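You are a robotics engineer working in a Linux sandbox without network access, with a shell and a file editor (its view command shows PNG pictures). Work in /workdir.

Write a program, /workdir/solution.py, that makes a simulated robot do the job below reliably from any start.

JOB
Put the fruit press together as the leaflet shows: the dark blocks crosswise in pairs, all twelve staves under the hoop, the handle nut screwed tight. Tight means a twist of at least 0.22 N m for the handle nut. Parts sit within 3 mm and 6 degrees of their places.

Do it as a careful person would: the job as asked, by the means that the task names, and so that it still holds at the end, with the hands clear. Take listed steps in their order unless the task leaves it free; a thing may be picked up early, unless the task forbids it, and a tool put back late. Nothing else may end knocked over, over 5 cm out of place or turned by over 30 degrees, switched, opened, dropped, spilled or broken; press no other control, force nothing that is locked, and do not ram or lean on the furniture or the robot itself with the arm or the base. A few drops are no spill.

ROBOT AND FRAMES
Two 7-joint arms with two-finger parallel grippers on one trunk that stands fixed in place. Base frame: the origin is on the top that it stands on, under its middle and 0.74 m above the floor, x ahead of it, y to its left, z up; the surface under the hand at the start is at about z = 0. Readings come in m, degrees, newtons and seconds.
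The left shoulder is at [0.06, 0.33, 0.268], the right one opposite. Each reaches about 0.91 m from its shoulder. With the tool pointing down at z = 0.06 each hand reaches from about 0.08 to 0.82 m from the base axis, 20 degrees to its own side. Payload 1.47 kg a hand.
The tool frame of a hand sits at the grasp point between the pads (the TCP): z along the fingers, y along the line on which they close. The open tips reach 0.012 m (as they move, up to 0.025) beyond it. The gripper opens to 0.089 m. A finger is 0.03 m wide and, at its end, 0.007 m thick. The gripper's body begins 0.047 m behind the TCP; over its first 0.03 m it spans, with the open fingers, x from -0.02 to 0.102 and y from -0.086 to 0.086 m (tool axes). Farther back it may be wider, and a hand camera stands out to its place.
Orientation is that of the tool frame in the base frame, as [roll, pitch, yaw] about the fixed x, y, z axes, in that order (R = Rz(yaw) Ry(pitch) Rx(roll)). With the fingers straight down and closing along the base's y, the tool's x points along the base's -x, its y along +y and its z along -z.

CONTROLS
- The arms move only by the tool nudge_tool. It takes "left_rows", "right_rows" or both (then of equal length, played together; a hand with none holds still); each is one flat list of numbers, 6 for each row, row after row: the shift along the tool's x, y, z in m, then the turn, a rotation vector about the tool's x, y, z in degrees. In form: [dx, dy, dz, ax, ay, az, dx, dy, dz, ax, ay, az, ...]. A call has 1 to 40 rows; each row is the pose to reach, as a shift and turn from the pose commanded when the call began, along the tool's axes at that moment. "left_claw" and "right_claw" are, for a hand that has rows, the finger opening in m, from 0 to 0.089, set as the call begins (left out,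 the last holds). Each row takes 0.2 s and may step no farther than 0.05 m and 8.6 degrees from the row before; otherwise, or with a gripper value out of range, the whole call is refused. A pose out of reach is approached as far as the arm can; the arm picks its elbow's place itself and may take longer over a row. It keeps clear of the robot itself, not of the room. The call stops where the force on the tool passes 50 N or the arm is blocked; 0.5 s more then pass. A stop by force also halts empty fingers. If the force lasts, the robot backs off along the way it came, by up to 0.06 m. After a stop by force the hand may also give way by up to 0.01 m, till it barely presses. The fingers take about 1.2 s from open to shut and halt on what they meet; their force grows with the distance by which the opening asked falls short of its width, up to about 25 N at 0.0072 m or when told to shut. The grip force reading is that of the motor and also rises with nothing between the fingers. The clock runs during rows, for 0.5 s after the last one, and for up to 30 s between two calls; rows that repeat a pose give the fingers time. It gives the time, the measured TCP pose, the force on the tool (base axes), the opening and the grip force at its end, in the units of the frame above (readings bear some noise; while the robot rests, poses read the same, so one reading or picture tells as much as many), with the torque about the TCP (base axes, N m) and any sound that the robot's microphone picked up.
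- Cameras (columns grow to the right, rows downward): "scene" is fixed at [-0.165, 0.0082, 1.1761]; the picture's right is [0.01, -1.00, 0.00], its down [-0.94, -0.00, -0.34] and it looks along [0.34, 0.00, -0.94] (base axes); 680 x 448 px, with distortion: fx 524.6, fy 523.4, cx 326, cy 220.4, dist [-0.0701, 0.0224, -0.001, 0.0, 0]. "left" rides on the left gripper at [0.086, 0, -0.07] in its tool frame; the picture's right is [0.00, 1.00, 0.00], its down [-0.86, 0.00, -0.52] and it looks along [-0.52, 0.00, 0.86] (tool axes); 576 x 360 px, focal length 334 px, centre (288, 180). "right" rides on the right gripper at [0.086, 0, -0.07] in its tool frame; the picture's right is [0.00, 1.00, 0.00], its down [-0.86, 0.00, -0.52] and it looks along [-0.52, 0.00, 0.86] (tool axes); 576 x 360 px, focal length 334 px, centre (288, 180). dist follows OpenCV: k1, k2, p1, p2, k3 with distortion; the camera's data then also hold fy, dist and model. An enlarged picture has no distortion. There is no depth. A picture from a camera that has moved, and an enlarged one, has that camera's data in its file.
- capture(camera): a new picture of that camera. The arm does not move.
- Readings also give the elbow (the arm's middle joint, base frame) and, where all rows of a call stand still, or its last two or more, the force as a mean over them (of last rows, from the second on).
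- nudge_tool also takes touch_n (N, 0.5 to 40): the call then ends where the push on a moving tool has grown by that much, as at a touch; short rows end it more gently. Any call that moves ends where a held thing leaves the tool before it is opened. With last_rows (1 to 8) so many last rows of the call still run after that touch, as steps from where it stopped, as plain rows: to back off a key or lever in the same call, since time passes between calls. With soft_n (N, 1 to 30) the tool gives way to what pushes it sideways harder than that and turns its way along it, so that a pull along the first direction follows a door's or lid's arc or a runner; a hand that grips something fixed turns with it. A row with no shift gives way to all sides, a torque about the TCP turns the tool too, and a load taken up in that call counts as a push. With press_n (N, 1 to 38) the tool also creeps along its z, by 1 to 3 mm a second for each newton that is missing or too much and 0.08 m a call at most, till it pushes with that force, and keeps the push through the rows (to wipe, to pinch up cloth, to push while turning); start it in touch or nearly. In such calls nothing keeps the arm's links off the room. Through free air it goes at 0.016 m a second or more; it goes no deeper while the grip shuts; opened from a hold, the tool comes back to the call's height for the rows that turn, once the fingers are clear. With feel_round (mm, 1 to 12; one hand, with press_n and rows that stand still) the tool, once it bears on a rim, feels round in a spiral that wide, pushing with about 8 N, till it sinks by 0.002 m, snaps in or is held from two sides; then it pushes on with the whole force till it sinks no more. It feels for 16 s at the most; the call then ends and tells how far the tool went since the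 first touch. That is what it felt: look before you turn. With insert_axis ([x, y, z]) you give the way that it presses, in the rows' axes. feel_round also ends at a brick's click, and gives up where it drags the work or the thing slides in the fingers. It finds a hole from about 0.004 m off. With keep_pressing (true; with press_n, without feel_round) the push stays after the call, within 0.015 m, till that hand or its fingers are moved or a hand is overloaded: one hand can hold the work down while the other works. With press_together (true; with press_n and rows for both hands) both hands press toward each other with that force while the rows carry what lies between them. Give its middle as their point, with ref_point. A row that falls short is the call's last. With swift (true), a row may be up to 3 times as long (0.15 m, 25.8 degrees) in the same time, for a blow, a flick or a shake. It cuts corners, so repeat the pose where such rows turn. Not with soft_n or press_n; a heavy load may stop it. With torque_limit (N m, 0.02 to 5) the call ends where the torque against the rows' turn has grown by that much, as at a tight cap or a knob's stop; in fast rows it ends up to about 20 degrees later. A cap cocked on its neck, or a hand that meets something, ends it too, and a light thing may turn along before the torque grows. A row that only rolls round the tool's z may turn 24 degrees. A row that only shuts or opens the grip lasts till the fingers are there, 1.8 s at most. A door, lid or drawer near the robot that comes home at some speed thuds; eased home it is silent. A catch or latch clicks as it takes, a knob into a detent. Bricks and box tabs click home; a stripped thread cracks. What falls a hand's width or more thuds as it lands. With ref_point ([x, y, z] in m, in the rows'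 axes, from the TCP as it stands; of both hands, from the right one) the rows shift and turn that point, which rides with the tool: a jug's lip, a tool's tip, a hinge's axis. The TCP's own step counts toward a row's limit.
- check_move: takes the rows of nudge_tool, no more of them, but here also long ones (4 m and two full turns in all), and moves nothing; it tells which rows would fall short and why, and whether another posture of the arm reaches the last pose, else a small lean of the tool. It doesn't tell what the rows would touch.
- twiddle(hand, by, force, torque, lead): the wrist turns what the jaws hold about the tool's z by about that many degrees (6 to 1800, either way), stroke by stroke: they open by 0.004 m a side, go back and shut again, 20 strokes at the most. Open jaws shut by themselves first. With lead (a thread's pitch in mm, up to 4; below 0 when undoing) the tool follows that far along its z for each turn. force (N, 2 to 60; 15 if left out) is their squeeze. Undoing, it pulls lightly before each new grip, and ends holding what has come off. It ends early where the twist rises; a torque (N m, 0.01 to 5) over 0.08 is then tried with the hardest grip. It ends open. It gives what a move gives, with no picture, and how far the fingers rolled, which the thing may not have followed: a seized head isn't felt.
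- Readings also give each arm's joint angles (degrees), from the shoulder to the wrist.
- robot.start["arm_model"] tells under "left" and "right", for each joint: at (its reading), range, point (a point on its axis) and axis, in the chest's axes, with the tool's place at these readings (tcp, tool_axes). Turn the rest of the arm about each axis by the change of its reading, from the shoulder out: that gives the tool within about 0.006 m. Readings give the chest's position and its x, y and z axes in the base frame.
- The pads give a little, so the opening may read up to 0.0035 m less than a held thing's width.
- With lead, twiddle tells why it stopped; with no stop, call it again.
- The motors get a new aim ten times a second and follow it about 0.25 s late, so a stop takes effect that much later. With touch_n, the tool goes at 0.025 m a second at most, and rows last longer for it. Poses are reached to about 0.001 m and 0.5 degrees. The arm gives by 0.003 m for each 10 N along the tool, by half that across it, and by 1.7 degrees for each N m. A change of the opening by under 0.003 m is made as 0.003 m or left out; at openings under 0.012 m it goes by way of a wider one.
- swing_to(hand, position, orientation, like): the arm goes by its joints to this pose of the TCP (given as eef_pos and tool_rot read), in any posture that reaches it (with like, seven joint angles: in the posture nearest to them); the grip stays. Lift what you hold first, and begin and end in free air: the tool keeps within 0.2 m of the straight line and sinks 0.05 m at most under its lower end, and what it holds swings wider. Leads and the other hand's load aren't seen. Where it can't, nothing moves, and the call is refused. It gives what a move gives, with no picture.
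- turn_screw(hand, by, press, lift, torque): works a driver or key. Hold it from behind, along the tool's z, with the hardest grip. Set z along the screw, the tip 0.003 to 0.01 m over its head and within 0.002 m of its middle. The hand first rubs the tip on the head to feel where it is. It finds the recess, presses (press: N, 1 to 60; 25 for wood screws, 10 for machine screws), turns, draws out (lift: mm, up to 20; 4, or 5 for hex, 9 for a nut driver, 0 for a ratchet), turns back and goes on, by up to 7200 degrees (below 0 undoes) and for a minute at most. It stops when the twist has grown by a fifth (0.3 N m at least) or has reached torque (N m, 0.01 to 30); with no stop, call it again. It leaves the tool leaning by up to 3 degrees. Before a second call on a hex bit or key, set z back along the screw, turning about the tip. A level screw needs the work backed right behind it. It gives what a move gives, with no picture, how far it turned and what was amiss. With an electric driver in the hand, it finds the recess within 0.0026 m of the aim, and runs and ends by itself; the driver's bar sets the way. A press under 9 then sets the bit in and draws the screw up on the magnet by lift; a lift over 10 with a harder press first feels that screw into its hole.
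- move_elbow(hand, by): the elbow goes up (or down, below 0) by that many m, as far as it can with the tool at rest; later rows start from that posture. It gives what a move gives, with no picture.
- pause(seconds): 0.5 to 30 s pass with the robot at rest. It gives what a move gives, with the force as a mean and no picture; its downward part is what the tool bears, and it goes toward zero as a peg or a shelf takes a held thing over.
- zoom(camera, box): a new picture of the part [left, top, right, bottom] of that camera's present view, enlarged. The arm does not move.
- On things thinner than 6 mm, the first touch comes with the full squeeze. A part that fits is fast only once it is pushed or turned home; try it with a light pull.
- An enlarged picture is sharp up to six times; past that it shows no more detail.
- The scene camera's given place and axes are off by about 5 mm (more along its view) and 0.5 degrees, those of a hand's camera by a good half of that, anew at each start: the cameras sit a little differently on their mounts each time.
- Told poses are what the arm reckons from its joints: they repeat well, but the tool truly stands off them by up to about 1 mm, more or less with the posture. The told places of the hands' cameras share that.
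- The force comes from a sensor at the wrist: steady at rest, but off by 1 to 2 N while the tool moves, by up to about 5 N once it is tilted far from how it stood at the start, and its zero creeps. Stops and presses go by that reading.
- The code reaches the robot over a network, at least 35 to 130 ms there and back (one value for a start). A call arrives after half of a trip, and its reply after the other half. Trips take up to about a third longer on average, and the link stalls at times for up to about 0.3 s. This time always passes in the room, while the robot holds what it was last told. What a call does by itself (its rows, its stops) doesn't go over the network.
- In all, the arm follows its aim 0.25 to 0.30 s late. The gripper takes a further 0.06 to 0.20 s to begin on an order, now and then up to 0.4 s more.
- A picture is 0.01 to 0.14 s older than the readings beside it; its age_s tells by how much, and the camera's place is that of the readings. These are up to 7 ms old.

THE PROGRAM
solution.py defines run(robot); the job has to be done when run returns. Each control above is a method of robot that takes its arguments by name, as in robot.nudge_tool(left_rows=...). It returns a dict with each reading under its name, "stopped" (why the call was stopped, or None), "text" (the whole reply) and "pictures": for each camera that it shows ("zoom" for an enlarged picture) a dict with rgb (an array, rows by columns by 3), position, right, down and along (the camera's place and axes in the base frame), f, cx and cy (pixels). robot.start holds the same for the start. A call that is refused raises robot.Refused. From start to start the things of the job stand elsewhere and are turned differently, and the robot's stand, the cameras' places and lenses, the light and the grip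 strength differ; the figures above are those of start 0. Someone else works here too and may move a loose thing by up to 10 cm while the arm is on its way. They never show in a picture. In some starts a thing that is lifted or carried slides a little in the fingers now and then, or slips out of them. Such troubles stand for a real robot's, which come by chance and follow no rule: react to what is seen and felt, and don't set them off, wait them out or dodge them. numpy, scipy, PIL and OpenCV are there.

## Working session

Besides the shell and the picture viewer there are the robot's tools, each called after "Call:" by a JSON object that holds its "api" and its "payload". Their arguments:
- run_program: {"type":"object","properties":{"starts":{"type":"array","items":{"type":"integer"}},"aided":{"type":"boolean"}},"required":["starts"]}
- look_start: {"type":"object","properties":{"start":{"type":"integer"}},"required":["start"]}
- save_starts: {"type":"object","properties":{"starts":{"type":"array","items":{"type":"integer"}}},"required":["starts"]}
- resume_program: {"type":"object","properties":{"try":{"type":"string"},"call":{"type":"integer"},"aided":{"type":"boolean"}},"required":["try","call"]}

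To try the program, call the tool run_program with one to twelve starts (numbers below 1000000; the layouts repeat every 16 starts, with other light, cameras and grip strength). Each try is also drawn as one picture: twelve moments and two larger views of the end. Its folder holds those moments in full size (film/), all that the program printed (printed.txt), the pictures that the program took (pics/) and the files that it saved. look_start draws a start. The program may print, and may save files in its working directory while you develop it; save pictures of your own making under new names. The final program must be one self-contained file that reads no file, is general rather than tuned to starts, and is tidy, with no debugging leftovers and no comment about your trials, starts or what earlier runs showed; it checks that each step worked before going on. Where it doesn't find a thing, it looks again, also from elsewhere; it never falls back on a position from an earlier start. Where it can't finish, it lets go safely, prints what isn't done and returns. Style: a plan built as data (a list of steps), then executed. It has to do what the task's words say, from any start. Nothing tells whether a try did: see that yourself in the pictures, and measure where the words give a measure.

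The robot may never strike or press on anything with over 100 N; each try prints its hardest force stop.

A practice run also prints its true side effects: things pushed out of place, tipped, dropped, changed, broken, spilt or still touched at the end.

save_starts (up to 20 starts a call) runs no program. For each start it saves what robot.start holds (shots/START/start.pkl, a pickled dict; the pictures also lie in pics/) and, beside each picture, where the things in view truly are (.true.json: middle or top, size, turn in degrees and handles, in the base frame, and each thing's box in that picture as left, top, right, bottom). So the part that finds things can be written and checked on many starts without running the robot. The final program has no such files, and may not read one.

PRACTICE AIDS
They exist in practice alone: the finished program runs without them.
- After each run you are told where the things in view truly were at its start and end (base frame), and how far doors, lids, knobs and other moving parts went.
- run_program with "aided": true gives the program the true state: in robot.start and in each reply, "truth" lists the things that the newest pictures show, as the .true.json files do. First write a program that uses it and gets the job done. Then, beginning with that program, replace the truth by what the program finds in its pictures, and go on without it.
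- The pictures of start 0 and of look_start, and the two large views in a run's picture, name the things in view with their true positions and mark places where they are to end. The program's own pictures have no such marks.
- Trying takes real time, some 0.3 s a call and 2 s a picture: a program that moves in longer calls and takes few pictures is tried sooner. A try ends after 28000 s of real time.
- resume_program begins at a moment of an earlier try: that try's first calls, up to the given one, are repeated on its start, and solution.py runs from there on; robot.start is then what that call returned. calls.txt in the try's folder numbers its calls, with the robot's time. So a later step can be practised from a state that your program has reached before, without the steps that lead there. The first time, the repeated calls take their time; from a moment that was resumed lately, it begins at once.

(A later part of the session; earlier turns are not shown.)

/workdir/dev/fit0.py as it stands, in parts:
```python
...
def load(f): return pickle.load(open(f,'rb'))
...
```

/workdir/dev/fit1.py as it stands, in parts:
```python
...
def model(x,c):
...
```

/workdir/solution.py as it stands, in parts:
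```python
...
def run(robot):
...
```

```bash
cd /workdir; cat dev/util.py dev/fit0.py dev/mont.py; cat solution.py | tail -80
```

```text
import numpy as np, cv2, pickle, json
def proj(c,P):
    P=np.asarray(P,float); d=P-np.asarray(c['position'])
    x=d@np.asarray(c['right']); y=d@np.asarray(c['down']); z=d@np.asarray(c['along'])
    z=np.maximum(z,1e-6)
    x=x/z;y=y/z
    if 'dist' in c and c.get('model')=='radial':
        k1,k2,p1,p2,k3=c['dist']; r2=np.minimum(x*x+y*y,2.0); g=1+k1*r2+k2*r2*r2+k3*r2**3
        x,y=x*g+2*p1*x*y+p2*(r2+2*x*x), y*g+p1*(r2+2*y*y)+2*p2*x*y
    return np.stack([c['f']*x+c['cx'],c.get('fy',c['f'])*y+c['cy']],-1)
def ortho(c,x0,x1,y0,y1,res,z=0):
    xs=np.arange(x1,x0,-res); ys=np.arange(y1,y0,-res)
    X,Y=np.meshgrid(xs,ys,indexing='ij')
    uv=proj(c,np.stack([X,Y,np.full_like(X,z)],-1)).astype(np.float32)
    return cv2.remap(np.ascontiguousarray(c['rgb'][:,:,::-1]),uv[...,0]-0.5,uv[...,1]-0.5,cv2.INTER_LINEAR)
def ray(c,uv):
    uv=np.asarray(uv,float)
    x=(uv[...,0]-c['cx'])/c['f'];y=(uv[...,1]-c['cy'])/c.get('fy',c['f'])
    if 'dist' in c:
        k1,k2=c['dist'][:2];x0,y0=x,y
        for _ in range(8):
            r2=x*x+y*y;g=1+k1*r2+k2*r2*r2;x=x0/g;y=y0/g
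    return x[...,None]*np.asarray(c['right'])+y[...,None]*np.asarray(c['down'])+np.asarray(c['along'])
def hit(c,uv,z):
    d=ray(c,uv);p=np.asarray(c['position']);return p+d*((z-p[2])/d[...,2])[...,None]
import sys; sys.path.insert(0,'dev')
from util import *
from scipy.spatial.transform import Rotation as Rot
from scipy.optimize import least_squares
from scipy.ndimage import map_coordinates
np.set_printoptions(precision=4,suppress=True,linewidth=160)
def load(f): return pickle.load(open(f,'rb'))
def corr(c,k):
    A=np.array([c['right'],c['down'],c['along']]).T
    u,_,v=np.linalg.svd(A);A=u@v
    d=dict(c);d['position']=np.array(c['position'])+A@k[:3];A=A@Rot.from_rotvec(k[3:6]).as_matrix()
    d['right'],d['down'],d['along']=A.T
    return d
def circ(cx,cy,r,z,n=60):
    a=np.linspace(0,2*np.pi,n,endpoint=False)
    return np.stack([cx+r*np.cos(a),cy+r*np.sin(a),np.full(n,z)],1),np.stack([-np.sin(a),np.cos(a),0*a],1)
def search(c,P,T,rng):
    if 'f32' not in c: c['f32']=cv2.GaussianBlur(np.sqrt(c['rgb'].astype(np.float32)+10),(0,0),.8)
    uv=proj(c,P);t=proj(c,P+T*1e-4)-uv;t/=np.linalg.norm(t,axis=1)[:,None];n=t[:,::-1]*[1,-1]
    s=np.arange(-rng,rng+.01,.5)
    g=uv[:,None,None]+n[:,None,None]*s[None,:,None,None]+t[:,None,None]*np.array([-2,-1,0,1,2])[None,None,:,None]-.5
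    v=np.stack([map_coordinates(c['f32'][...,k],[g[...,1],g[...,0]],order=1,mode='nearest') for k in range(3)],-1).mean(2)
    d=np.linalg.norm(v[:,2:]-v[:,:-2],axis=2);s=s[1:-1]
    i=(d*np.exp(-(s/rng)**2*.7)).argmax(1);i=np.clip(i,1,len(s)-2);r=np.arange(len(P))
    a,b,e=d[r,i-1],d[r,i],d[r,i+1];off=s[i]+.5*np.clip(.5*(a-e)/np.minimum(a-2*b+e,-1e-6),-1,1)
    H,W=c['rgb'].shape[:2]
    ok=(b>.12)&(uv[:,0]>4)&(uv[:,0]<W-4)&(uv[:,1]>4)&(uv[:,1]<H-4)
    return uv+n*off[:,None],n,ok,b
def fit(views,model,x0,rngs,free=None,prior=None):
    x=np.array(x0,float)
    for rng in rngs:
        obs=[]
        for c in views:
            cc,P,T,vis=model(x,c); 
            q,n,ok,b=search(cc,P,T,rng); c['f32']=cc['f32']; obs.append((q,n,ok&vis))
        def res(x):
            out=[]
            for c,(q,n,ok) in zip(views,obs):
                cc,P,T,_=model(x,c);out.append((((proj(cc,P)-q)*n).sum(1))[ok])
            if prior is not None: out.append(prior(x))
            return np.concatenate(out)
        r=least_squares(res,x,loss='cauchy',f_scale=max(.4,rng/5),x_scale=1e-3);x=r.x
        print(rng,np.median(np.abs(r.fun)),len(r.fun))
    return x
def overlay(views,model,x,out,cols=3,sc=1):
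    ims=[]
    for c in views:
        cc,P,T,vis=model(x,c);im=cv2.resize(c['rgb'][:,:,::-1],None,fx=sc,fy=sc,interpolation=cv2.INTER_CUBIC)
        for u in proj(cc,P)[vis]*sc:
            if 0<=u[0]<im.shape[1] and 0<=u[1]<im.shape[0]: im[int(u[1]),int(u[0])]=(0,255,0)
        ims.append(im)
    while len(ims)%cols: ims.append(ims[0]*0)
    cv2.imwrite(out,np.vstack([np.hstack(ims[i:i+cols]) for i in range(0,len(ims),cols)]))
import sys,cv2,numpy as np
out=sys.argv[1];cols=int(sys.argv[2]);ims=[]
for f in sys.argv[3:]:
    im=cv2.imread(f)
    if im is None: print('missing',f);continue
    im=cv2.resize(im,(576,int(576*im.shape[0]/im.shape[1]))) if im.shape[1]!=576 else im
    cv2.putText(im,f.split('/')[-1][:-4],(4,16),0,.55,(0,255,255),1);ims.append(im)
H=max(i.shape[0] for i in ims);ims=[np.pad(i,((0,H-i.shape[0]),(0,0),(0,0))) for i in ims]
while len(ims)%cols: ims.append(np.zeros_like(ims[0]))
cv2.imwrite(out,np.vstack([np.hstack(ims[i:i+cols]) for i in range(0,len(ims),cols)]))
        s.L=np.array(L);s.C=np.array(C);s.r=np.array(r)
    def chain(s,q):
        n=len(q);R=np.tile(np.eye(3),(n,1,1));t=np.zeros((n,3));Rs=[R];ts=[t]
        for i in range(7):
            Ri=rodr(s.A[i],np.radians(q[:,i]-s.at[i]))
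            t=t+np.einsum('nij,nj->ni',R,s.P[i]-Ri@s.P[i]);R=R@Ri;Rs.append(R);ts.append(t)
        return np.stack(Rs,1),np.stack(ts,1)
    def fk(s,q):
        Rs,ts=s.chain(q);p=Rs[:,7]@s.tcp+ts[:,7];R=Rs[:,7]@s.Rt
        A=np.einsum('nkij,kj->nki',Rs[:,:7],s.A);P=np.einsum('nkij,kj->nki',Rs[:,:7],s.P)+ts[:,:7]
        J=np.concatenate([np.cross(A,p[:,None]-P),A*.3],2).transpose(0,2,1)
        return p,R,J
    def balls(s,q):
        Rs,ts=s.chain(q)
        return np.einsum('nkij,kj->nki',Rs[:,s.L],s.C)+ts[:,s.L]
    def ik(s,p,R,q,it=40,fix=None):
        q=np.array(q,float)
        for _ in range(it):
            pp,RR,J=s.fk(q)
            e=np.concatenate([p-pp,.3*Rot.from_matrix(R@RR.transpose(0,2,1)).as_rotvec()],1)
            if fix is not None: J[:,:,fix]=0
            d=np.einsum('nji,nj->ni',J,np.linalg.solve(J@J.transpose(0,2,1)+1e-4*np.eye(6),e[...,None])[...,0])
            d*=np.minimum(1,.5/np.maximum(np.abs(d).max(1),1e-9))[:,None]
            q+=np.degrees(d); q=(q+180)%360-180; q[:,3]=(q[:,3]+90)%360-90
        ok=(np.linalg.norm(e,axis=1)<3e-4)&(q>s.lim[:,0]+3).all(1)&(q<s.lim[:,1]-3).all(1)
        return q,ok
    def postures(s,p,R):
        sg=-1 if s.hand=='left' else 1
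        az=sg*np.degrees(np.arctan2(p[1]-s.P[0][1],p[0]-s.P[0][0]))
        seeds=[[az-q3,q2,q3,110,0,80,0] for q3 in np.arange(-170,171,10) for q2 in(-30,20)]
        q,ok=s.ik(p,R,seeds,fix=2)
        return q[ok]
    def swivel(s,q):
        Rs,ts=s.chain(np.array([q],float));P=np.einsum('kij,kj->ki',Rs[0,:7],s.P)+ts[0,:7]
        n=P[5]-P[0];n/=np.linalg.norm(n);e=P[3]-P[0];e-=n*(e@n);u=np.array([0,0,1.])-n*n[2]
        return np.degrees(np.arctan2(np.cross(u,e)@n,u@e))*(1 if s.hand=='right' else -1)
class Y(X):
    def __init__(s,robot):
        X.__init__(s,robot)
        s.arm={h:Arm(robot.start['arm_model'][h],np.array(robot.start['chest position']),h) for h in('left','right')}
    def q(s,h): return np.array(s.last[h+'_joint angles'])
    def swing(s,h,p,R,sw=0,wall=-0.62):
        a=s.arm[h];Q=a.postures(np.array(p,float),R)
        if not len(Q): print('NO IK',p); return False
        B=a.balls(Q);q0=s.q(h)
        c=np.array([abs(a.swivel(q)-sw) for q in Q])+.15*np.abs(Q-q0)[:,:6].sum(1)+3000*np.maximum(0,wall-(B[:,:,1]-a.r).min(1))+.5*np.maximum(0,np.abs(Q[:,2])-90)+200*(Q[:,5]<0)
        q=Q[np.argmin(c)]
        try: r=s.call('swing_to',hand=h,position=[float(v) for v in p],orientation=[float(v) for v in R2rpy(R)],like=[float(v) for v in q])
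        except s.r.Refused as e: print('REFUSED',e); return False
        print('swing',h,np.round(p,3),'err',np.round((np.array(r[h+'_eef_pos'])-p)*1000,1),'want',np.round(q),'got',r[h+'_joint angles'],'sw',round(a.swivel(s.q(h))),r['stopped'],r['clock'])
        return True
    def vpose(s,target,dist,az,el):
        R=Rz(az)@Ry((el-(90-CA)))@DOWN
        along=R@np.array([-np.sin(np.radians(CA)),0,np.cos(np.radians(CA))])
        return np.array(target)-dist*along-R@CAM_P,R
    def look(s,h,name,target,dist,az,el,size):
        p,R=s.vpose(target,dist,az,el)
        p0,R0=s.pose(h)
        if p0[2]<0.2: s.move(h,[p0[0],p0[1],0.22],R0)
        up=np.array([p[0],p[1],max(p[2],0.22)])
        if not s.swing(h,up,R): return
        s.move(h,p,R,hold=1)
        print('  sw',round(s.arm[h].swivel(s.q(h))))
        w=333.5*size/dist/2
        s.snap(name,h,[288-1.6*w,180-w,288+1.6*w,180+w] if w<175 else None)
def run(robot):
    x=Y(robot)
    x.move('right',[0.45,-0.3,0.32],DOWN)
    sl=[0.3595,-0.07+0.068,0.03]
    for i,(az,el,d) in enumerate([(0,90,.22),(0,40,.2),(-90,45,.2),(180,60,.22),(90,70,.3)]):
        x.look('left',f'slot{i}',sl,d,az,el,0.05)
        x.snap(f'slotw{i}','left')
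    x.look('left','rack0',[0.495,0.176,0.05],.3,0,90,.2)
    x.look('left','rack1',[0.495,0.176,0.05],.25,0,50,.16)
    x.look('left','rack2',[0.495,0.176,0.05],.25,-90,50,.16)
    x.look('left','leaf',[0.615,-0.15,0.05],.25,0,45,.12)
    x.look('left','leafw',[0.66,-0.05,0.14],.35,0,45,.5)
    x.snap('leaf3','left',[100,150,260,260])
    x.snap('leaf4','left',[180,150,340,260])
    x.swing('left',[0.35,0.35,0.3],DOWN,0)
```

View /workdir/start0/pics/000_scene.png

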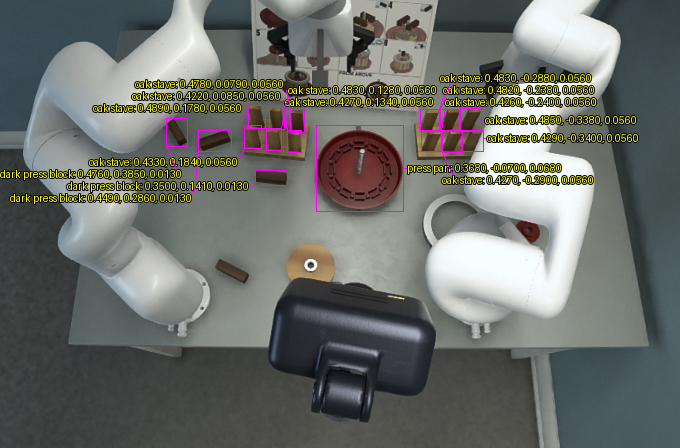

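```bash
cd /workdir; ls runs/005_start1 runs/006_start1 runs/004_start12; python3 dev/mont.py tmp/a.png 3 runs/005_start1/{nut0,nut2,col0,hoop0,hoop2,panR0,panL1,plate0,plate2}.png; python3 - <<'E'
import pickle
s=pickle.load(open('shots/1/start.pkl','rb'))
print(s.keys()); print(s['arm_model']['right']); print({k:v for k,v in s['pictures']['right'].items() if k!='rgb'});print({k:v for k,v in s['pictures']['scene'].items() if k!='rgb'})
E
```

```text
runs/004_start12:
calls.txt
film
film.png
g0.pkl
g0.png
g0z.pkl
g0z.png
leaf.pkl
leaf.png
leaf0.pkl
leaf0.png
leaf1.pkl
leaf1.png
leaf2.pkl
leaf2.png
leaf3.pkl
leaf3.png
pan0.pkl
pan0.png
pan0z.pkl
pan0z.png
pan1.pkl
pan1.png
pan1z.pkl
pan1z.png
pan2.pkl
pan2.png
pan2z.pkl
pan2z.png
pan3.pkl
pan3.png
pan3z.pkl
pan3z.png
pan4.pkl
pan4.png
pan4z.pkl
pan4z.png
pics
printed.txt
solution.py

runs/005_start1:
calls.txt
col0.pkl
col0.png
col1.pkl
col1.png
col2.pkl
col2.png
col3.pkl
col3.png
f10.pkl
f10.png
f22.pkl
f22.png
f50.pkl
f50.png
film
film.png
g0.pkl
g0.png
g1.pkl
g1.png
g2.pkl
g2.png
g3.pkl
g3.png
g4.pkl
g4.png
hoop0.pkl
hoop0.png
hoop1.pkl
hoop1.png
hoop2.pkl
hoop2.png
hoop3.pkl
hoop3.png
nut0.pkl
nut0.png
nut1.pkl
nut1.png
nut2.pkl
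nut2.png
nut3.pkl
nut3.png
nut4.pkl
nut4.png
panL0.pkl
panL0.png
panL1.pkl
panL1.png
panL2.pkl
panL2.png
panL3.pkl
panL3.png
panL4.pkl
panL4.png
panL5.pkl
panL5.png
panR0.pkl
panR0.png
panR1.pkl
panR1.png
panR2.pkl
panR2.png
panR3.pkl
panR3.png
panR4.pkl
panR4.png
pics
plate0.pkl
plate0.png
plate1.pkl
plate1.png
plate2.pkl
plate2.png
plate3.pkl
plate3.png
printed.txt
solution.py

runs/006_start1:
calls.txt
film
film.png
leaf.pkl
leaf.png
leaf3.pkl
leaf3.png
leaf4.pkl
leaf4.png
leafw.pkl
leafw.png
pics
printed.txt
rack0.pkl
rack0.png
rack1.pkl
rack1.png
rack2.pkl
rack2.png
slot0.pkl
slot0.png
slot1.pkl
slot1.png
slot2.pkl
slot2.png
slot3.pkl
slot3.png
slot4.pkl
slot4.png
slotw0.pkl
slotw0.png
slotw1.pkl
slotw1.png
slotw2.pkl
slotw2.png
slotw3.pkl
slotw3.png
slotw4.pkl
slotw4.png
solution.py
dict_keys(['stopped', 'text', 'clock', 'left_eef_pos', 'left_tool_rot', 'left_contact_force', 'left_torque', 'left_opening', 'left_grasp_force', 'left_joint angles', 'left_elbow', 'right_eef_pos', 'right_tool_rot', 'right_contact_force', 'right_torque', 'right_opening', 'right_grasp_force', 'right_joint angles', 'right_elbow', 'chest position', 'chest axes', 'pictures', 'arm_model'])
{'at': [71.36, -47.24, -40.7, 128.93, -28.74, 90.38, -139.13], 'range': [[-175.0, 175.0], [-116.0, 118.0], [-175.0, 175.0], [-3.0, 181.0], [-175.0, 175.0], [-95.0, 178.0], [-175.0, 175.0]], 'point': [[0.06, -0.33, 0.0], [0.06, -0.33, 0.0], [-0.0088, -0.5338, 0.199], [0.0323, -0.5192, 0.2282], [0.3152, -0.3234, 0.2984], [0.3152, -0.3234, 0.2984], [0.3728, -0.2738, 0.2014]], 'axis': [[0.0, 0.0, 1.0], [-0.9475, 0.3196, 0.0], [-0.2347, -0.6957, 0.6789], [-0.5769, 0.6618, 0.4788], [0.7561, 0.6544, 0.0064], [-0.6544, 0.7561, -0.0024], [0.0014, -0.0019, -1.0]], 'slides': [False, False, False, False, False, False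, False], 'tcp': [0.373, -0.2741, 0.0516], 'tool_axes': [[-1.0, -0.0001, -0.0014], [-0.0001, 1.0, -0.0019], [0.0014, -0.0019, -1.0]]}
{'position': array([ 0.2871, -0.2737,  0.3901]), 'right': array([-1.0e-04,  1.0e+00, -2.2e-03]), 'down': array([0.8548, 0.0012, 0.519 ]), 'along': array([ 0.519 , -0.0018, -0.8548]), 'f': 333.5, 'cx': 288.0, 'cy': 180.0, 'age_s': 0.09}
{'position': array([-0.0421, -0.0294,  1.1641]), 'right': array([-0.0165, -0.9999,  0.    ]), 'down': array([-0.9449,  0.0155, -0.327 ]), 'along': array([ 0.327 , -0.0054, -0.945 ]), 'f': 581.8, 'cx': 326.0, 'cy': 220.4, 'fy': 580.4, 'dist': array([-0.0701,  0.0224, -0.001 ,  0.    ,  0.    ]), 'model': 'radial', 'age_s': 0.081}
```

View /workdir/tmp/a.png

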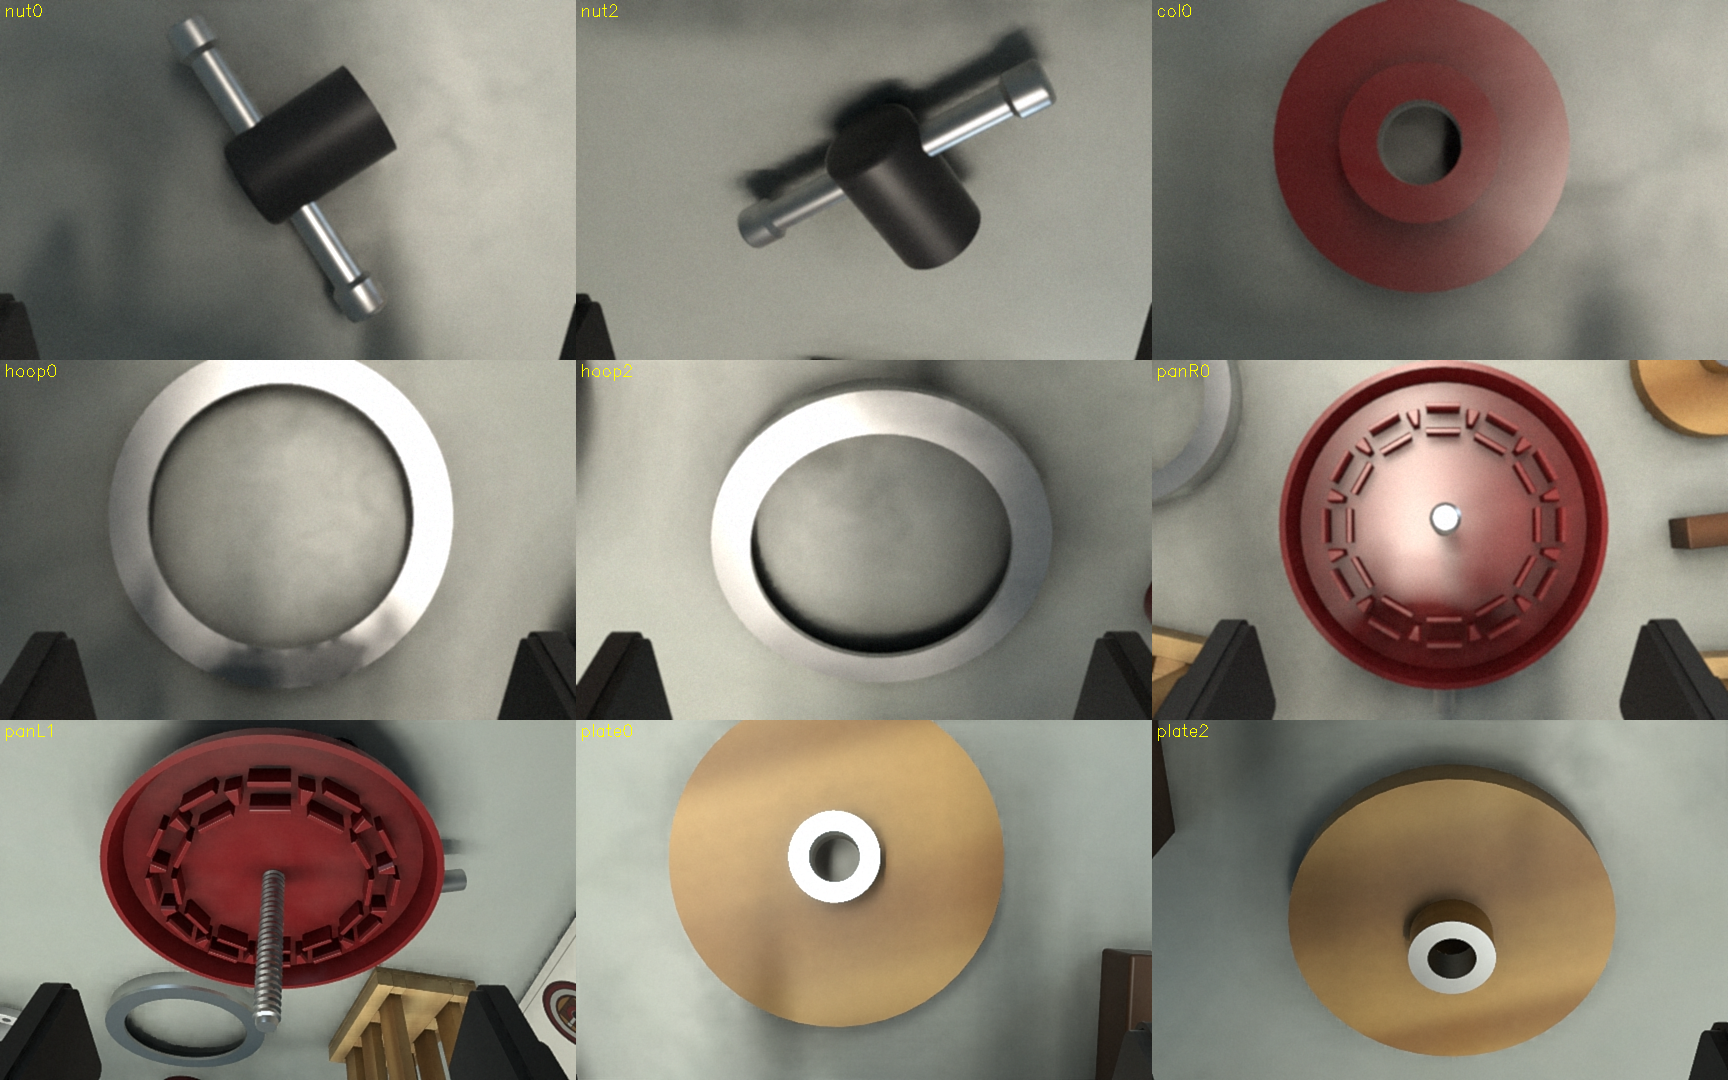

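```bash
mkdir -p /workdir/src && cd /workdir && cat > src/10_geometry.py <<'E'
"""Put the fruit press together with two arms and their hand cameras.

Lengths are in metres, angles in degrees, poses are 4 x 4 matrices in the base frame.
The job is the list that build_plan() returns; run() carries it out step by step.
"""
from collections import namedtuple

import cv2
import numpy as np
from scipy.spatial.transform import Rotation

HANDS = ("left", "right")


class Trouble(Exception):
    """A move or a check did not turn out as it should."""


# ---------------------------------------------------------------- poses

def shift(x=0.0, y=0.0, z=0.0):
    pose = np.eye(4)
    pose[:3, 3] = x, y, z
    return pose


def turn(x=0.0, y=0.0, z=0.0):
    """The pose turned by a rotation vector."""
    pose = np.eye(4)
    pose[:3, :3] = cv2.Rodrigues(np.radians([x, y, z]))[0]
    return pose


def inverse(pose):
    return np.linalg.inv(pose)


def carry(pose, points):
    return points @ pose[:3, :3].T + pose[:3, 3]


def twist_of(pose):
    """Shift and rotation vector of a pose, as six numbers."""
    return np.r_[pose[:3, 3], Rotation.from_matrix(pose[:3, :3]).as_rotvec(degrees=True)]


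def pose_of(twist):
    return shift(*twist[:3]) @ turn(*twist[3:])


def apart(one, other):
    """Distance and angle between two poses."""
    twist = twist_of(inverse(one) @ other)
    return np.linalg.norm(twist[:3]), np.linalg.norm(twist[3:])


def heading_of(pose):
    return np.degrees(np.arctan2(pose[1, 0], pose[0, 0]))


def tilt_of(pose):
    return np.degrees(np.arccos(np.clip(pose[2, 2], -1, 1)))


def raised(pose, height):
    return shift(z=height) @ pose


def unit(vectors):
    return vectors / np.maximum(np.linalg.norm(vectors, axis=-1, keepdims=True), 1e-12)


def spaced(start, end, step):
    return np.linspace(start, end, int(np.linalg.norm(np.subtract(end, start)) / step) + 2)


def pointing_down(heading=0.0, lean=0.0, bank=0.0):
    """Tool orientation: the camera looks towards heading, the wrist leans that way, then aside."""
    return turn(z=heading) @ turn(y=lean) @ turn(x=bank) @ turn(y=180)


# ---------------------------------------------------------------- solids

class Solid:
    """A box, or a tube along its z, that knows distances, lines of sight and its own edges."""

    def __init__(self, pose, half, colour, bore=None, drawn=True):
        self.pose, self.back = pose, inverse(pose)
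        self.half, self.colour, self.bore, self.drawn = np.array(half, float), colour, bore, drawn

    def distance(self, points):
        local = carry(self.back, points)
        over = np.abs(local) - self.half
        if self.bore is not None:
            radius = np.hypot(local[..., 0], local[..., 1])
            over[..., 0] = np.maximum(radius - self.half[0], self.bore - radius if self.bore else -1)
            over[..., 1] = -1
        return np.linalg.norm(np.maximum(over, 0), axis=-1) + np.minimum(over.max(-1), 0)

    def hides(self, eye, points, grow):
        """Which of the points the solid, made larger by grow, hides from the eye."""
        start = carry(self.back, eye)
        way = carry(self.back, points) - start
        way[np.abs(way) < 1e-9] = 1e-9
        half = self.half + grow
        one, other = (-half - start) / way, (half - start) / way
        enter = np.maximum(np.minimum(one, other).max(1), 0)
        leave = np.minimum(np.maximum(one, other).min(1), 1)
        if self.bore is None:
            return enter < leave

        def within(radius):
            square = (way[:, :2] ** 2).sum(1)
            middle = -(way[:, :2] @ start[:2]) / square
            span = np.sqrt(np.maximum(middle ** 2 - (start[:2] @ start[:2] - radius ** 2) / square, 0))
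            return middle - span, middle + span

        first, last = within(half[0])
        enter, leave = np.maximum(enter, first), np.minimum(leave, last)
        first, last = within(max(self.bore - grow, 0) if self.bore else 0)
        return (enter < leave) & ((enter < first) | (leave > last))

    def edges(self, eye, step):
        """Points along the edges and the outline as seen from the eye, with their directions."""
        points, directions = [], []

        def line(middle, axis):
            count = max(1, int(2 * self.half[axis] / step))
            along = np.eye(3)[axis]
            points.append(middle + np.outer(((np.arange(count) + 0.5) / count * 2 - 1) * self.half[axis], along))
            directions.append(np.tile(along, (count, 1)))

        if self.bore is None:
            for axis in range(3):
                for signs in ((0, 1, 1), (0, 1, -1), (0, -1, 1), (0, -1, -1)):
                    line(np.roll(signs, axis) * self.half, axis)
        else:
            for radius in filter(None, (self.half[0], self.bore)):
                angle = np.linspace(0, 2 * np.pi, max(12, int(2 * np.pi * radius / step)), endpoint=False)
                cos, sin = np.cos(angle), np.sin(angle)
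                for z in (-self.half[2], self.half[2]):
                    points.append(np.c_[radius * cos, radius * sin, 0 * angle + z])
                    directions.append(np.c_[-sin, cos, 0 * angle])
            x, y, _ = carry(self.back, eye)
            if np.hypot(x, y) > 2 * self.half[0]:
                for side in (-1, 1):
                    angle = np.arctan2(y, x) + side * np.arccos(self.half[0] / np.hypot(x, y))
                    line(self.half[0] * np.array([np.cos(angle), np.sin(angle), 0]), 2)
        return carry(self.pose, np.vstack(points)), np.vstack(directions) @ self.pose[:3, :3].T

    def skin(self, step):
        """Points spread over the surface."""
        grid = np.stack(np.meshgrid(*[spaced(-half, half, step) for half in self.half]), -1).reshape(-1, 3)
        if self.bore is None:
            return carry(self.pose, grid[np.isclose(np.abs(grid), self.half).any(1)])
        rings = []
        for z in spaced(-self.half[2], self.half[2], step):
            for radius in spaced(self.bore, self.half[0], step):
                if np.isclose(abs(z), self.half[2]) or np.isclose(radius, self.half[0]):
                    angle = np.linspace(0, 2 * np.pi, int(2 * np.pi * radius / step) + 1, endpoint=False)
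                    rings.append(np.c_[radius * np.cos(angle), radius * np.sin(angle), 0 * angle + z])
        return carry(self.pose, np.vstack(rings))


def box(x, y, z, colour=None, pose=np.eye(4), drawn=True):
    """A box over the ranges x, y and z of a frame."""
    low, high = np.transpose([x, y, z])
    return Solid(pose @ shift(*(low + high) / 2), np.abs(high - low) / 2, colour, None, drawn)


def tube(bore, radius, z, colour=None, pose=np.eye(4), drawn=True):
    return Solid(pose @ shift(z=np.mean(z)), (radius, radius, (z[1] - z[0]) / 2), colour, bore, drawn)


def about(size, middle=0.0):
    return middle - size / 2, middle + size / 2


class Shape:
    """A kind of thing. Its frame lies at the middle of its underside; period is its symmetry about z."""

    def __init__(self, name, period, solids):
        self.name, self.period, self.solids = name, period, solids
        self.skin = np.vstack([solid.skin(0.012) for solid in solids])
        self.middle = (self.skin.min(0) + self.skin.max(0)) / 2
        self.radius = np.linalg.norm(self.skin - self.middle, axis=1).max()


class Thing:
    def __init__(self, shape, pose):
        self.shape, self.pose = shape, pose

    @property
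    def middle(self):
        return carry(self.pose, self.shape.middle)

    def gaps(self, centres, radii):
        """How far balls stay from the thing; a rough figure for those that are far from it."""
        gaps = np.linalg.norm(centres - self.middle, axis=-1) - radii - self.shape.radius
        near = gaps < 0.06
        if near.any():
            local = carry(inverse(self.pose), centres[near])
            distance = np.min([solid.distance(local) for solid in self.shape.solids], axis=0)
            gaps[near] = distance - np.broadcast_to(radii, gaps.shape)[near]
        return gaps

    def hides(self, eye, points, grow):
        ways = points - eye
        nearest = np.clip(ways @ (self.middle - eye) / (ways ** 2).sum(1), 0, 1)
        hidden = np.linalg.norm(eye + ways * nearest[:, None] - self.middle, axis=1) < self.shape.radius + 0.005
        if hidden.any():
            back = inverse(self.pose)
            local_eye, local = carry(back, eye), carry(back, points[hidden])
            hidden[hidden] = np.any([solid.hides(local_eye, local, grow) for solid in self.shape.solids], axis=0)
        return hidden


E
cat > src/20_parts.py <<'E'
# ---------------------------------------------------------------- the parts of the press

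FLOOR = 0.030
SPINDLE_TOP = 0.135
SLOT_RADIUS = 0.067
DISC_THICKNESS = 0.016
BLOCK_HEIGHT = 0.026
BLOCK_OFFSET = 0.029
STAVE_LENGTH = 0.100
HUB_RADIUS = 0.015
HUB_HEIGHT = 0.044
BAR_HEIGHT = 0.034
ALONG_X = turn(y=90)
ALONG_BAR = shift(z=BAR_HEIGHT) @ turn(x=90)

PAN = Shape("pan", 360, [
    tube(0.099, 0.103, (0.044, 0.045), "red"),
    tube(0.093, 0.093, (FLOOR, FLOOR)),
    tube(0, 0.098, (0.018, FLOOR - 0.0005), "red", drawn=False),
    tube(0.097, 0.101, (FLOOR, 0.044), drawn=False),
    tube(0, 0.007, (FLOOR, SPINDLE_TOP - 0.002)),
    tube(0, 0.0052, (SPINDLE_TOP - 0.0005, SPINDLE_TOP)),
    tube(0, 0.007, (0.098, 0.120), pose=shift(z=FLOOR) @ ALONG_X),
    *[box(ribs, about(0.022), (FLOOR, 0.0435), pose=turn(z=angle))
      for angle in range(0, 360, 30) for ribs in ((0.0573, 0.0617), (0.0723, 0.0764))]])
DISC = Shape("disc", 0, [
    tube(0.0079, 0.055, (0, DISC_THICKNESS), "oak"),
    tube(0.0079, 0.014, (DISC_THICKNESS, 0.030))])
BLOCK = Shape("block", 180, [box(about(0.022), about(0.074), (0, BLOCK_HEIGHT), "dark")])
COLLAR = Shape("collar", 0, [tube(0.008, 0.029, (0, 0.010), "red"), tube(0.008, 0.015, (0.010, 0.020), "red")])
STAVE = Shape("stave", 180, [box(about(0.010), about(0.028), (0, STAVE_LENGTH), "oak")])
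HOOP = Shape("hoop", 0, [
    tube(0.061, 0.079, (0.0175, 0.018), "steel"),
    tube(0.076, 0.079, (0, 0.0175), drawn=False),
    tube(0.079, 0.079, (0, 0))])
NUT = Shape("nut", 180, [
    tube(0, HUB_RADIUS, (0, HUB_HEIGHT), "black"),
    tube(0, 0.005, about(0.084), "steel", ALONG_BAR),
    *[tube(0, 0.0065, about(0.0105, end), "steel", ALONG_BAR) for end in (-0.04725, 0.04725)]])
RACK = Shape("rack", 180, [box(about(0.096), about(0.152), (0, 0.018), "oak")])
RACK_PLACES = [shift(x, y, 0.006) for x in (-0.028, 0.028) for y in (-0.05, 0, 0.05)]
LEAFLET = Shape("leaflet", 360, [box((0, 0.004), about(0.43), (0, 0.30), pose=turn(y=30))])
CAMERA_POLE = Shape("pole", 360, [
    tube(0, 0.05, (0, 0.08)),
    box((-0.12, 0.07), about(0.06), (0.07, 0.115)),
    tube(0, 0.025, (0, 0.52), pose=shift(-0.03, 0, 0.1) @ turn(y=-12.4)),
    box((-0.22, -0.02), about(0.18), (0.54, 0.72))])


E
cat > src/30_arm.py <<'E'
# ---------------------------------------------------------------- arms and grippers

WIDE_OPEN = 0.089
CAMERA_TILT = 31.05
CAMERA_MOUNT = shift(0.086, 0, -0.07) @ turn(y=-CAMERA_TILT) @ turn(z=90)
# Capsules of the right arm when it stands straight, from the shoulder: link, one end, other end, radius.
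LINKS = [
    (0, (0, 0, -0.268), (0, 0, 0), 0.055),
    (1, (0, 0, 0), (0, 0.08, 0), 0.05),
    (2, (0, 0.085, 0), (0, 0.085, 0.11), 0.045),
    (2, (0, 0.08, 0.11), (0, 0, 0.11), 0.052),
    (2, (0, 0, 0.11), (0, 0, 0.2), 0.05),
    (3, (0, 0, 0.2), (0.0525, 0.015, 0.293), 0.052),
    (3, (0.0525, 0.015, 0.293), (0.0525, -0.075, 0.293), 0.047),
    (4, (0.0525, -0.08, 0.293), (-0.025, -0.08, 0.375), 0.045),
    (4, (-0.025, -0.075, 0.375), (-0.025, 0, 0.375), 0.047),
    (4, (-0.025, 0, 0.375), (-0.025, 0, 0.5), 0.045),
    (5, (-0.025, 0, 0.5), (-0.025, -0.065, 0.59), 0.035),
    (5, (-0.025, -0.06, 0.6355), (-0.025, 0.01, 0.6355), 0.043),
    (6, (-0.025, 0, 0.6355), (-0.101, 0, 0.62), 0.046),
    (6, (-0.101, 0, 0.61), (-0.101, 0, 0.72), 0.044)]


def tip_reach(opening):
    """How far the finger tips stand beyond the TCP."""
    return np.sqrt(0.055 ** 2 - (opening / 2 - 0.008) ** 2) - 0.030


def finger_shape(opening):
    tip, half = tip_reach(opening), opening / 2
    return Shape("fingers", 360, [solid for side in (-1, 1) for solid in (
        box(about(0.032), (side * half, side * (half + 0.007)), (tip - 0.042, tip)),
        box(about(0.022), (side * half, side * (half + 0.014)), (tip - 0.05, tip - 0.0125)))])


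def gripper_balls(opening):
    """Balls (x, y, z, radius) in the tool frame that fill the gripper and its camera."""
    tip, half = tip_reach(opening), opening / 2
    corner = [np.interp(opening, (0.009, 0.022, 0.05, 0.089), values)
              for values in ((0.046, 0.052, 0.064, 0.076), (-0.049, -0.050, -0.057, -0.071))]
    side = [(x, half + 0.0035, tip - 0.003 - back, 0.0035)
            for x in np.linspace(-0.013, 0.013, 5) for back in (0, 0.009, 0.018, 0.03)]
    side += [(x, half + 0.007, tip - back, 0.0065) for x in (-0.004, 0.004) for back in (0.018, 0.028, 0.038)]
    side += [(0, y, z, 0.011) for y, z in np.linspace((half + 0.008, tip - 0.047), corner, 4)]
    side += [(x, y, -0.053, 0.007) for x in (-0.016, 0.016) for y in (0.005, 0.018, 0.031, 0.044)]
    side += [(0, 0.029, -0.072, 0.025), (0, 0.022, -0.103, 0.032), (0, 0.012, -0.14, 0.04)]
    middle = [(0.084, 0, -0.086, 0.019), (0.099, 0, -0.078, 0.018), (0.045, 0, -0.117, 0.016),
              (0.064, 0, -0.103, 0.016), (-0.042, 0, -0.10, 0.026)]
    return np.vstack([side, np.array(side) * (1, -1, 1, 1), middle])


class Arm:
    """Kinematics of one arm. Every method takes and gives many postures at once."""

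    def __init__(self, model, chest, hand):
        self.at, self.range = np.array(model["at"]), np.array(model["range"])
        self.axes, self.points = unit(np.array(model["axis"])), np.array(model["point"]) + chest
        self.shoulder = self.points[0]
        self.mirror = -1 if hand == "left" else 1
        self.tool = shift(*(np.array(model["tcp"]) + chest))
        self.tool[:3, :3] = Rotation.from_matrix(np.transpose(model["tool_axes"])).as_matrix()
        straight = self.links(np.zeros((1, 7)))[0]
        balls = [(link, carry(inverse(straight[link]), centre * (1, self.mirror, 1) + self.shoulder), radius)
                 for link, one, other, radius in LINKS for centre in spaced(one, other, 0.04)]
        self.ball_links, self.ball_centres, self.radii = map(np.array, zip(*balls))

    def links(self, postures):
        poses = np.tile(np.eye(4), (len(postures), 8, 1, 1))
        for joint, (axis, point) in enumerate(zip(self.axes, self.points)):
            angle = np.radians(postures[:, joint] - self.at[joint])[:, None, None]
            cross = np.cross(np.eye(3), axis)
            step = poses[:, joint + 1]
            step[:, :3, :3] += np.sin(angle) * cross + (1 - np.cos(angle)) * (cross @ cross)
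            step[:, :3, 3] = point - step[:, :3, :3] @ point
            poses[:, joint + 1] = poses[:, joint] @ step
        return poses

    def tool_poses(self, postures):
        return self.links(postures)[:, 7] @ self.tool

    def balls(self, postures):
        poses = self.links(postures)[:, self.ball_links]
        return np.einsum("nkij,kj->nki", poses[..., :3, :3], self.ball_centres) + poses[..., :3, 3]

    def joints(self, links):
        """Points on the joints' axes, and these axes."""
        turned = links[:, :7, :3, :3]
        return (np.einsum("nkij,kj->nki", turned, self.points) + links[:, :7, :3, 3],
                np.einsum("nkij,kj->nki", turned, self.axes))

    def solve(self, pose, postures, rounds=8, locked=()):
        """The postures moved till the tool is at the pose, and which of them got there."""
        postures = np.array(postures, float)
        for _ in range(rounds):
            links = self.links(postures)
            tool = links[:, 7] @ self.tool
            points, axes = self.joints(links)
            jacobian = np.concatenate([np.cross(axes, tool[:, None, :3, 3] - points), 0.3 * axes], 2)
            jacobian[:, list(locked)] = 0
            twist = Rotation.from_matrix(pose[:3, :3] @ tool[:, :3, :3].transpose(0, 2, 1)).as_rotvec()
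            error = np.concatenate([pose[:3, 3] - tool[:, :3, 3], 0.3 * twist], 1)
            normal = jacobian.transpose(0, 2, 1) @ jacobian + 1e-4 * np.eye(6)
            step = (jacobian @ np.linalg.solve(normal, error[..., None]))[..., 0]
            postures += np.degrees(step / np.maximum(1, 2 * np.abs(step).max(1, keepdims=True)))
        return postures, np.linalg.norm(error, axis=1) < 5e-4

    def postures(self, pose):
        """Postures that reach the pose, spread over the elbow's circle."""
        x, y, _ = pose[:3, 3] - self.shoulder
        bearing = self.mirror * np.degrees(np.arctan2(y, x))
        seeds = [(bearing - roll, pitch, roll, 110, 0, 80, 0) for roll in range(-135, 136, 15) for pitch in (-30, 20)]
        postures, reached = self.solve(pose, seeds, 25, locked=[2])
        postures = (postures + 180) % 360 - 180
        return postures[reached & (self.leeway(postures) > 0)]

    def leeway(self, postures):
        """How far the joints stay from their limits, and the elbow from being straight."""
        limits = np.minimum(postures - self.range[:, 0], self.range[:, 1] - postures).min(1)
        return np.minimum(limits, postures[:, 3] - 25)

    def swivel(self, postures):
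        """How far the elbow is turned away from its highest place."""
        points, _ = self.joints(self.links(postures))
        line = unit(points[:, 5] - self.shoulder)
        elbow, up = unit(np.cross(line, points[:, 3] - self.shoulder)), unit(np.cross(line, (0, 0, 1)))
        return np.degrees(np.arccos(np.clip((elbow * up).sum(1), -1, 1)))


E
cat > dev/t_arm.py <<'E'
import pickle,time,sys
src=''.join(open('src/'+f).read() for f in ('10_geometry.py','20_parts.py','30_arm.py'))
exec(src)
np.set_printoptions(precision=3,suppress=True,linewidth=160)
s=pickle.load(open('shots/1/start.pkl','rb'))
for h in HANDS:
    a=Arm(s['arm_model'][h],np.array(s['chest position']),h)
    q=np.array([s[h+'_joint angles']]);T=a.tool_poses(q)[0];print(T[:3,3],s[h+'_eef_pos'])
    C=T@CAMERA_MOUNT;p=s['pictures'][h];print(C[:3].T,p['right'],p['down'],p['along'],p['position'])
    t=time.time();Q=a.postures(shift(.35,-.07,.15)@pointing_down(30));print(time.time()-t,len(Q));print(np.c_[Q,a.swivel(Q),a.leeway(Q)].round())
E
python3 dev/t_arm.py
```

```text
[0.491 0.055 0.351] [0.4912, 0.0549, 0.3509]
[[ 0.     1.    -0.   ]
 [ 0.857 -0.     0.515]
 [ 0.515 -0.    -0.857]
 [ 0.405  0.055  0.421]] [-0.     1.    -0.001] [0.856 0.001 0.518] [ 0.518 -0.001 -0.856] [0.405 0.055 0.421]
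0.015279531478881836 36
[[-169.  -13. -135.  118.  -12.   53.  -87.   10.    6.]
 [-169.  -13. -135.  118.  -12.   53.  -87.   10.    6.]
 [ 167.  -30. -105.  117.  -34.   60.  -72.   30.    8.]
 [ 167.  -30. -105.  117.  -34.   60.  -72.   30.    8.]
 [ 163.  -55.  -90.  114.  -57.   76.  -57.   59.   12.]
 [ 125.   55.  -90.  114.   57.   76. -135.   59.   40.]
 [ 167.  -84.  -75.  112.  -78.  101.  -49.   92.    8.]
 [ 121.   30.  -75.  117.   34.   60. -120.   30.   54.]
 [ 110.   18.  -60.  118.   20.   54. -110.   17.   63.]
 [ 110.   18.  -60.  118.   20.   54. -110.   17.   63.]
 [  97.   13.  -45.  118.   12.   53. -105.   10.   63.]
 [  97.   13.  -45.  118.   12.   53. -105.   10.   63.]
 [  83.   11.  -30.  119.    7.   52. -101.    6.   62.]
 [  83.   11.  -30.  119.    7.   52. -101.    6.   62.]
 [  68.   10.  -15.  119.    3.   52.  -98.    3.   62.]
 [  68.   10.  -15.  119.    3.   52.  -98.    3.   62.]
 [  54.   10.    0.  119.    0.   52.  -96.    0.   62.]
 [  54.   10.    0.  119.    0.   52.  -96.    0.   62.]
 [  40.   10.   15.  119.   -3.   52.  -94.    3.   62.]
 [  40.   10.   15.  119.   -3.   52.  -94.    3.   62.]
 [  25.   11.   30.  119.   -7.   52.  -91.    6.   62.]
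 [  25.   11.   30.  119.   -7.   52.  -91.    6.   62.]
 [  11.   13.   45.  118.  -12.   53.  -87.   10.   63.]
 [  11.   13.   45.  118.  -12.   53.  -87.   10.   63.]
 [  -2.   18.   60.  118.  -20.   54.  -82.   17.   63.]
 [  -2.   18.   60.  118.  -20.   54.  -82.   17.   63.]
 [ -13.   30.   75.  117.  -34.   60.  -72.   30.   64.]
 [ -13.   30.   75.  117.  -34.   60.  -72.   30.   64.]
 [ -17.   55.   90.  114.  -57.   76.  -57.   59.   63.]
 [ -17.   55.   90.  114.  -57.   76.  -57.   59.   63.]
 [ -59.  -30.  105.  117.   34.   60. -120.   30.   55.]
 [ -59.  -30.  105.  117.   34.   60. -120.   30.   55.]
 [ -70.  -18.  120.  118.   20.   54. -110.   17.   55.]
 [ -70.  -18.  120.  118.   20.   54. -110.   17.   55.]
 [ -83.  -13.  135.  118.   12.   53. -105.   10.   40.]
 [ -83.  -13.  135.  118.   12.   53. -105.   10.   40.]]
[ 0.373 -0.274  0.32 ] [0.373, -0.2742, 0.3195]
[[-0.     1.    -0.002]
 [ 0.856  0.001  0.516]
 [ 0.516 -0.002 -0.856]
 [ 0.287 -0.274  0.39 ]] [-0.     1.    -0.002] [0.855 0.001 0.519] [ 0.519 -0.002 -0.855] [ 0.287 -0.274  0.39 ]
0.01588606834411621 26
[[ 140.   41. -105.  137.   45.   64.  157.   43.   18.]
 [ 140.   41. -105.  137.   45.   64.  157.   43.   18.]
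 [ 131.  -62.  -75.  135.  -60.   80. -122.   66.   44.]
 [ 131.  -62.  -75.  135.  -60.   80. -122.   66.   44.]
 [ 103.  -18.  -60.  140.  -20.   51. -152.   17.   23.]
 [ 103.  -18.  -60.  140.  -20.   51. -152.   17.   23.]
 [  88.  -13.  -45.  140.  -12.   49. -159.   10.   16.]
 [  88.  -13.  -45.  140.  -12.   49. -159.   10.   16.]
 [  72.  -10.  -30.  140.   -7.   49. -163.    6.   12.]
 [  72.  -10.  -30.  140.   -7.   49. -163.    6.   12.]
 [  57.   -9.  -15.  141.   -3.   49. -166.    3.    9.]
 [  57.   -9.  -15.  141.   -3.   49. -166.    3.    9.]
 [  42.   -9.    0.  141.    0.   48. -168.    0.    7.]
 [  42.   -9.    0.  141.    0.   48. -168.    0.    7.]
 [  27.   -9.   15.  141.    3.   49. -171.    3.    4.]
 [  27.   -9.   15.  141.    3.   49. -171.    3.    4.]
 [  11.  -10.   30.  140.    7.   49. -173.    6.    2.]
 [  11.  -10.   30.  140.    7.   49. -173.    6.    2.]
 [ -40.  -41.   75.  137.   45.   64.  157.   43.   18.]
 [ -40.  -41.   75.  137.   45.   64.  157.   43.   18.]
 [ -49.   62.  105.  135.  -60.   80. -122.   66.   46.]
 [ -57.   41.  105.  137.  -45.   64. -133.   43.   42.]
 [ -77.   18.  120.  140.  -20.   51. -152.   17.   23.]
 [ -77.   18.  120.  140.  -20.   51. -152.   17.   23.]
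 [ -92.   13.  135.  140.  -12.   49. -159.   10.   16.]
 [ -92.   13.  135.  140.  -12.   49. -159.   10.   16.]]
```

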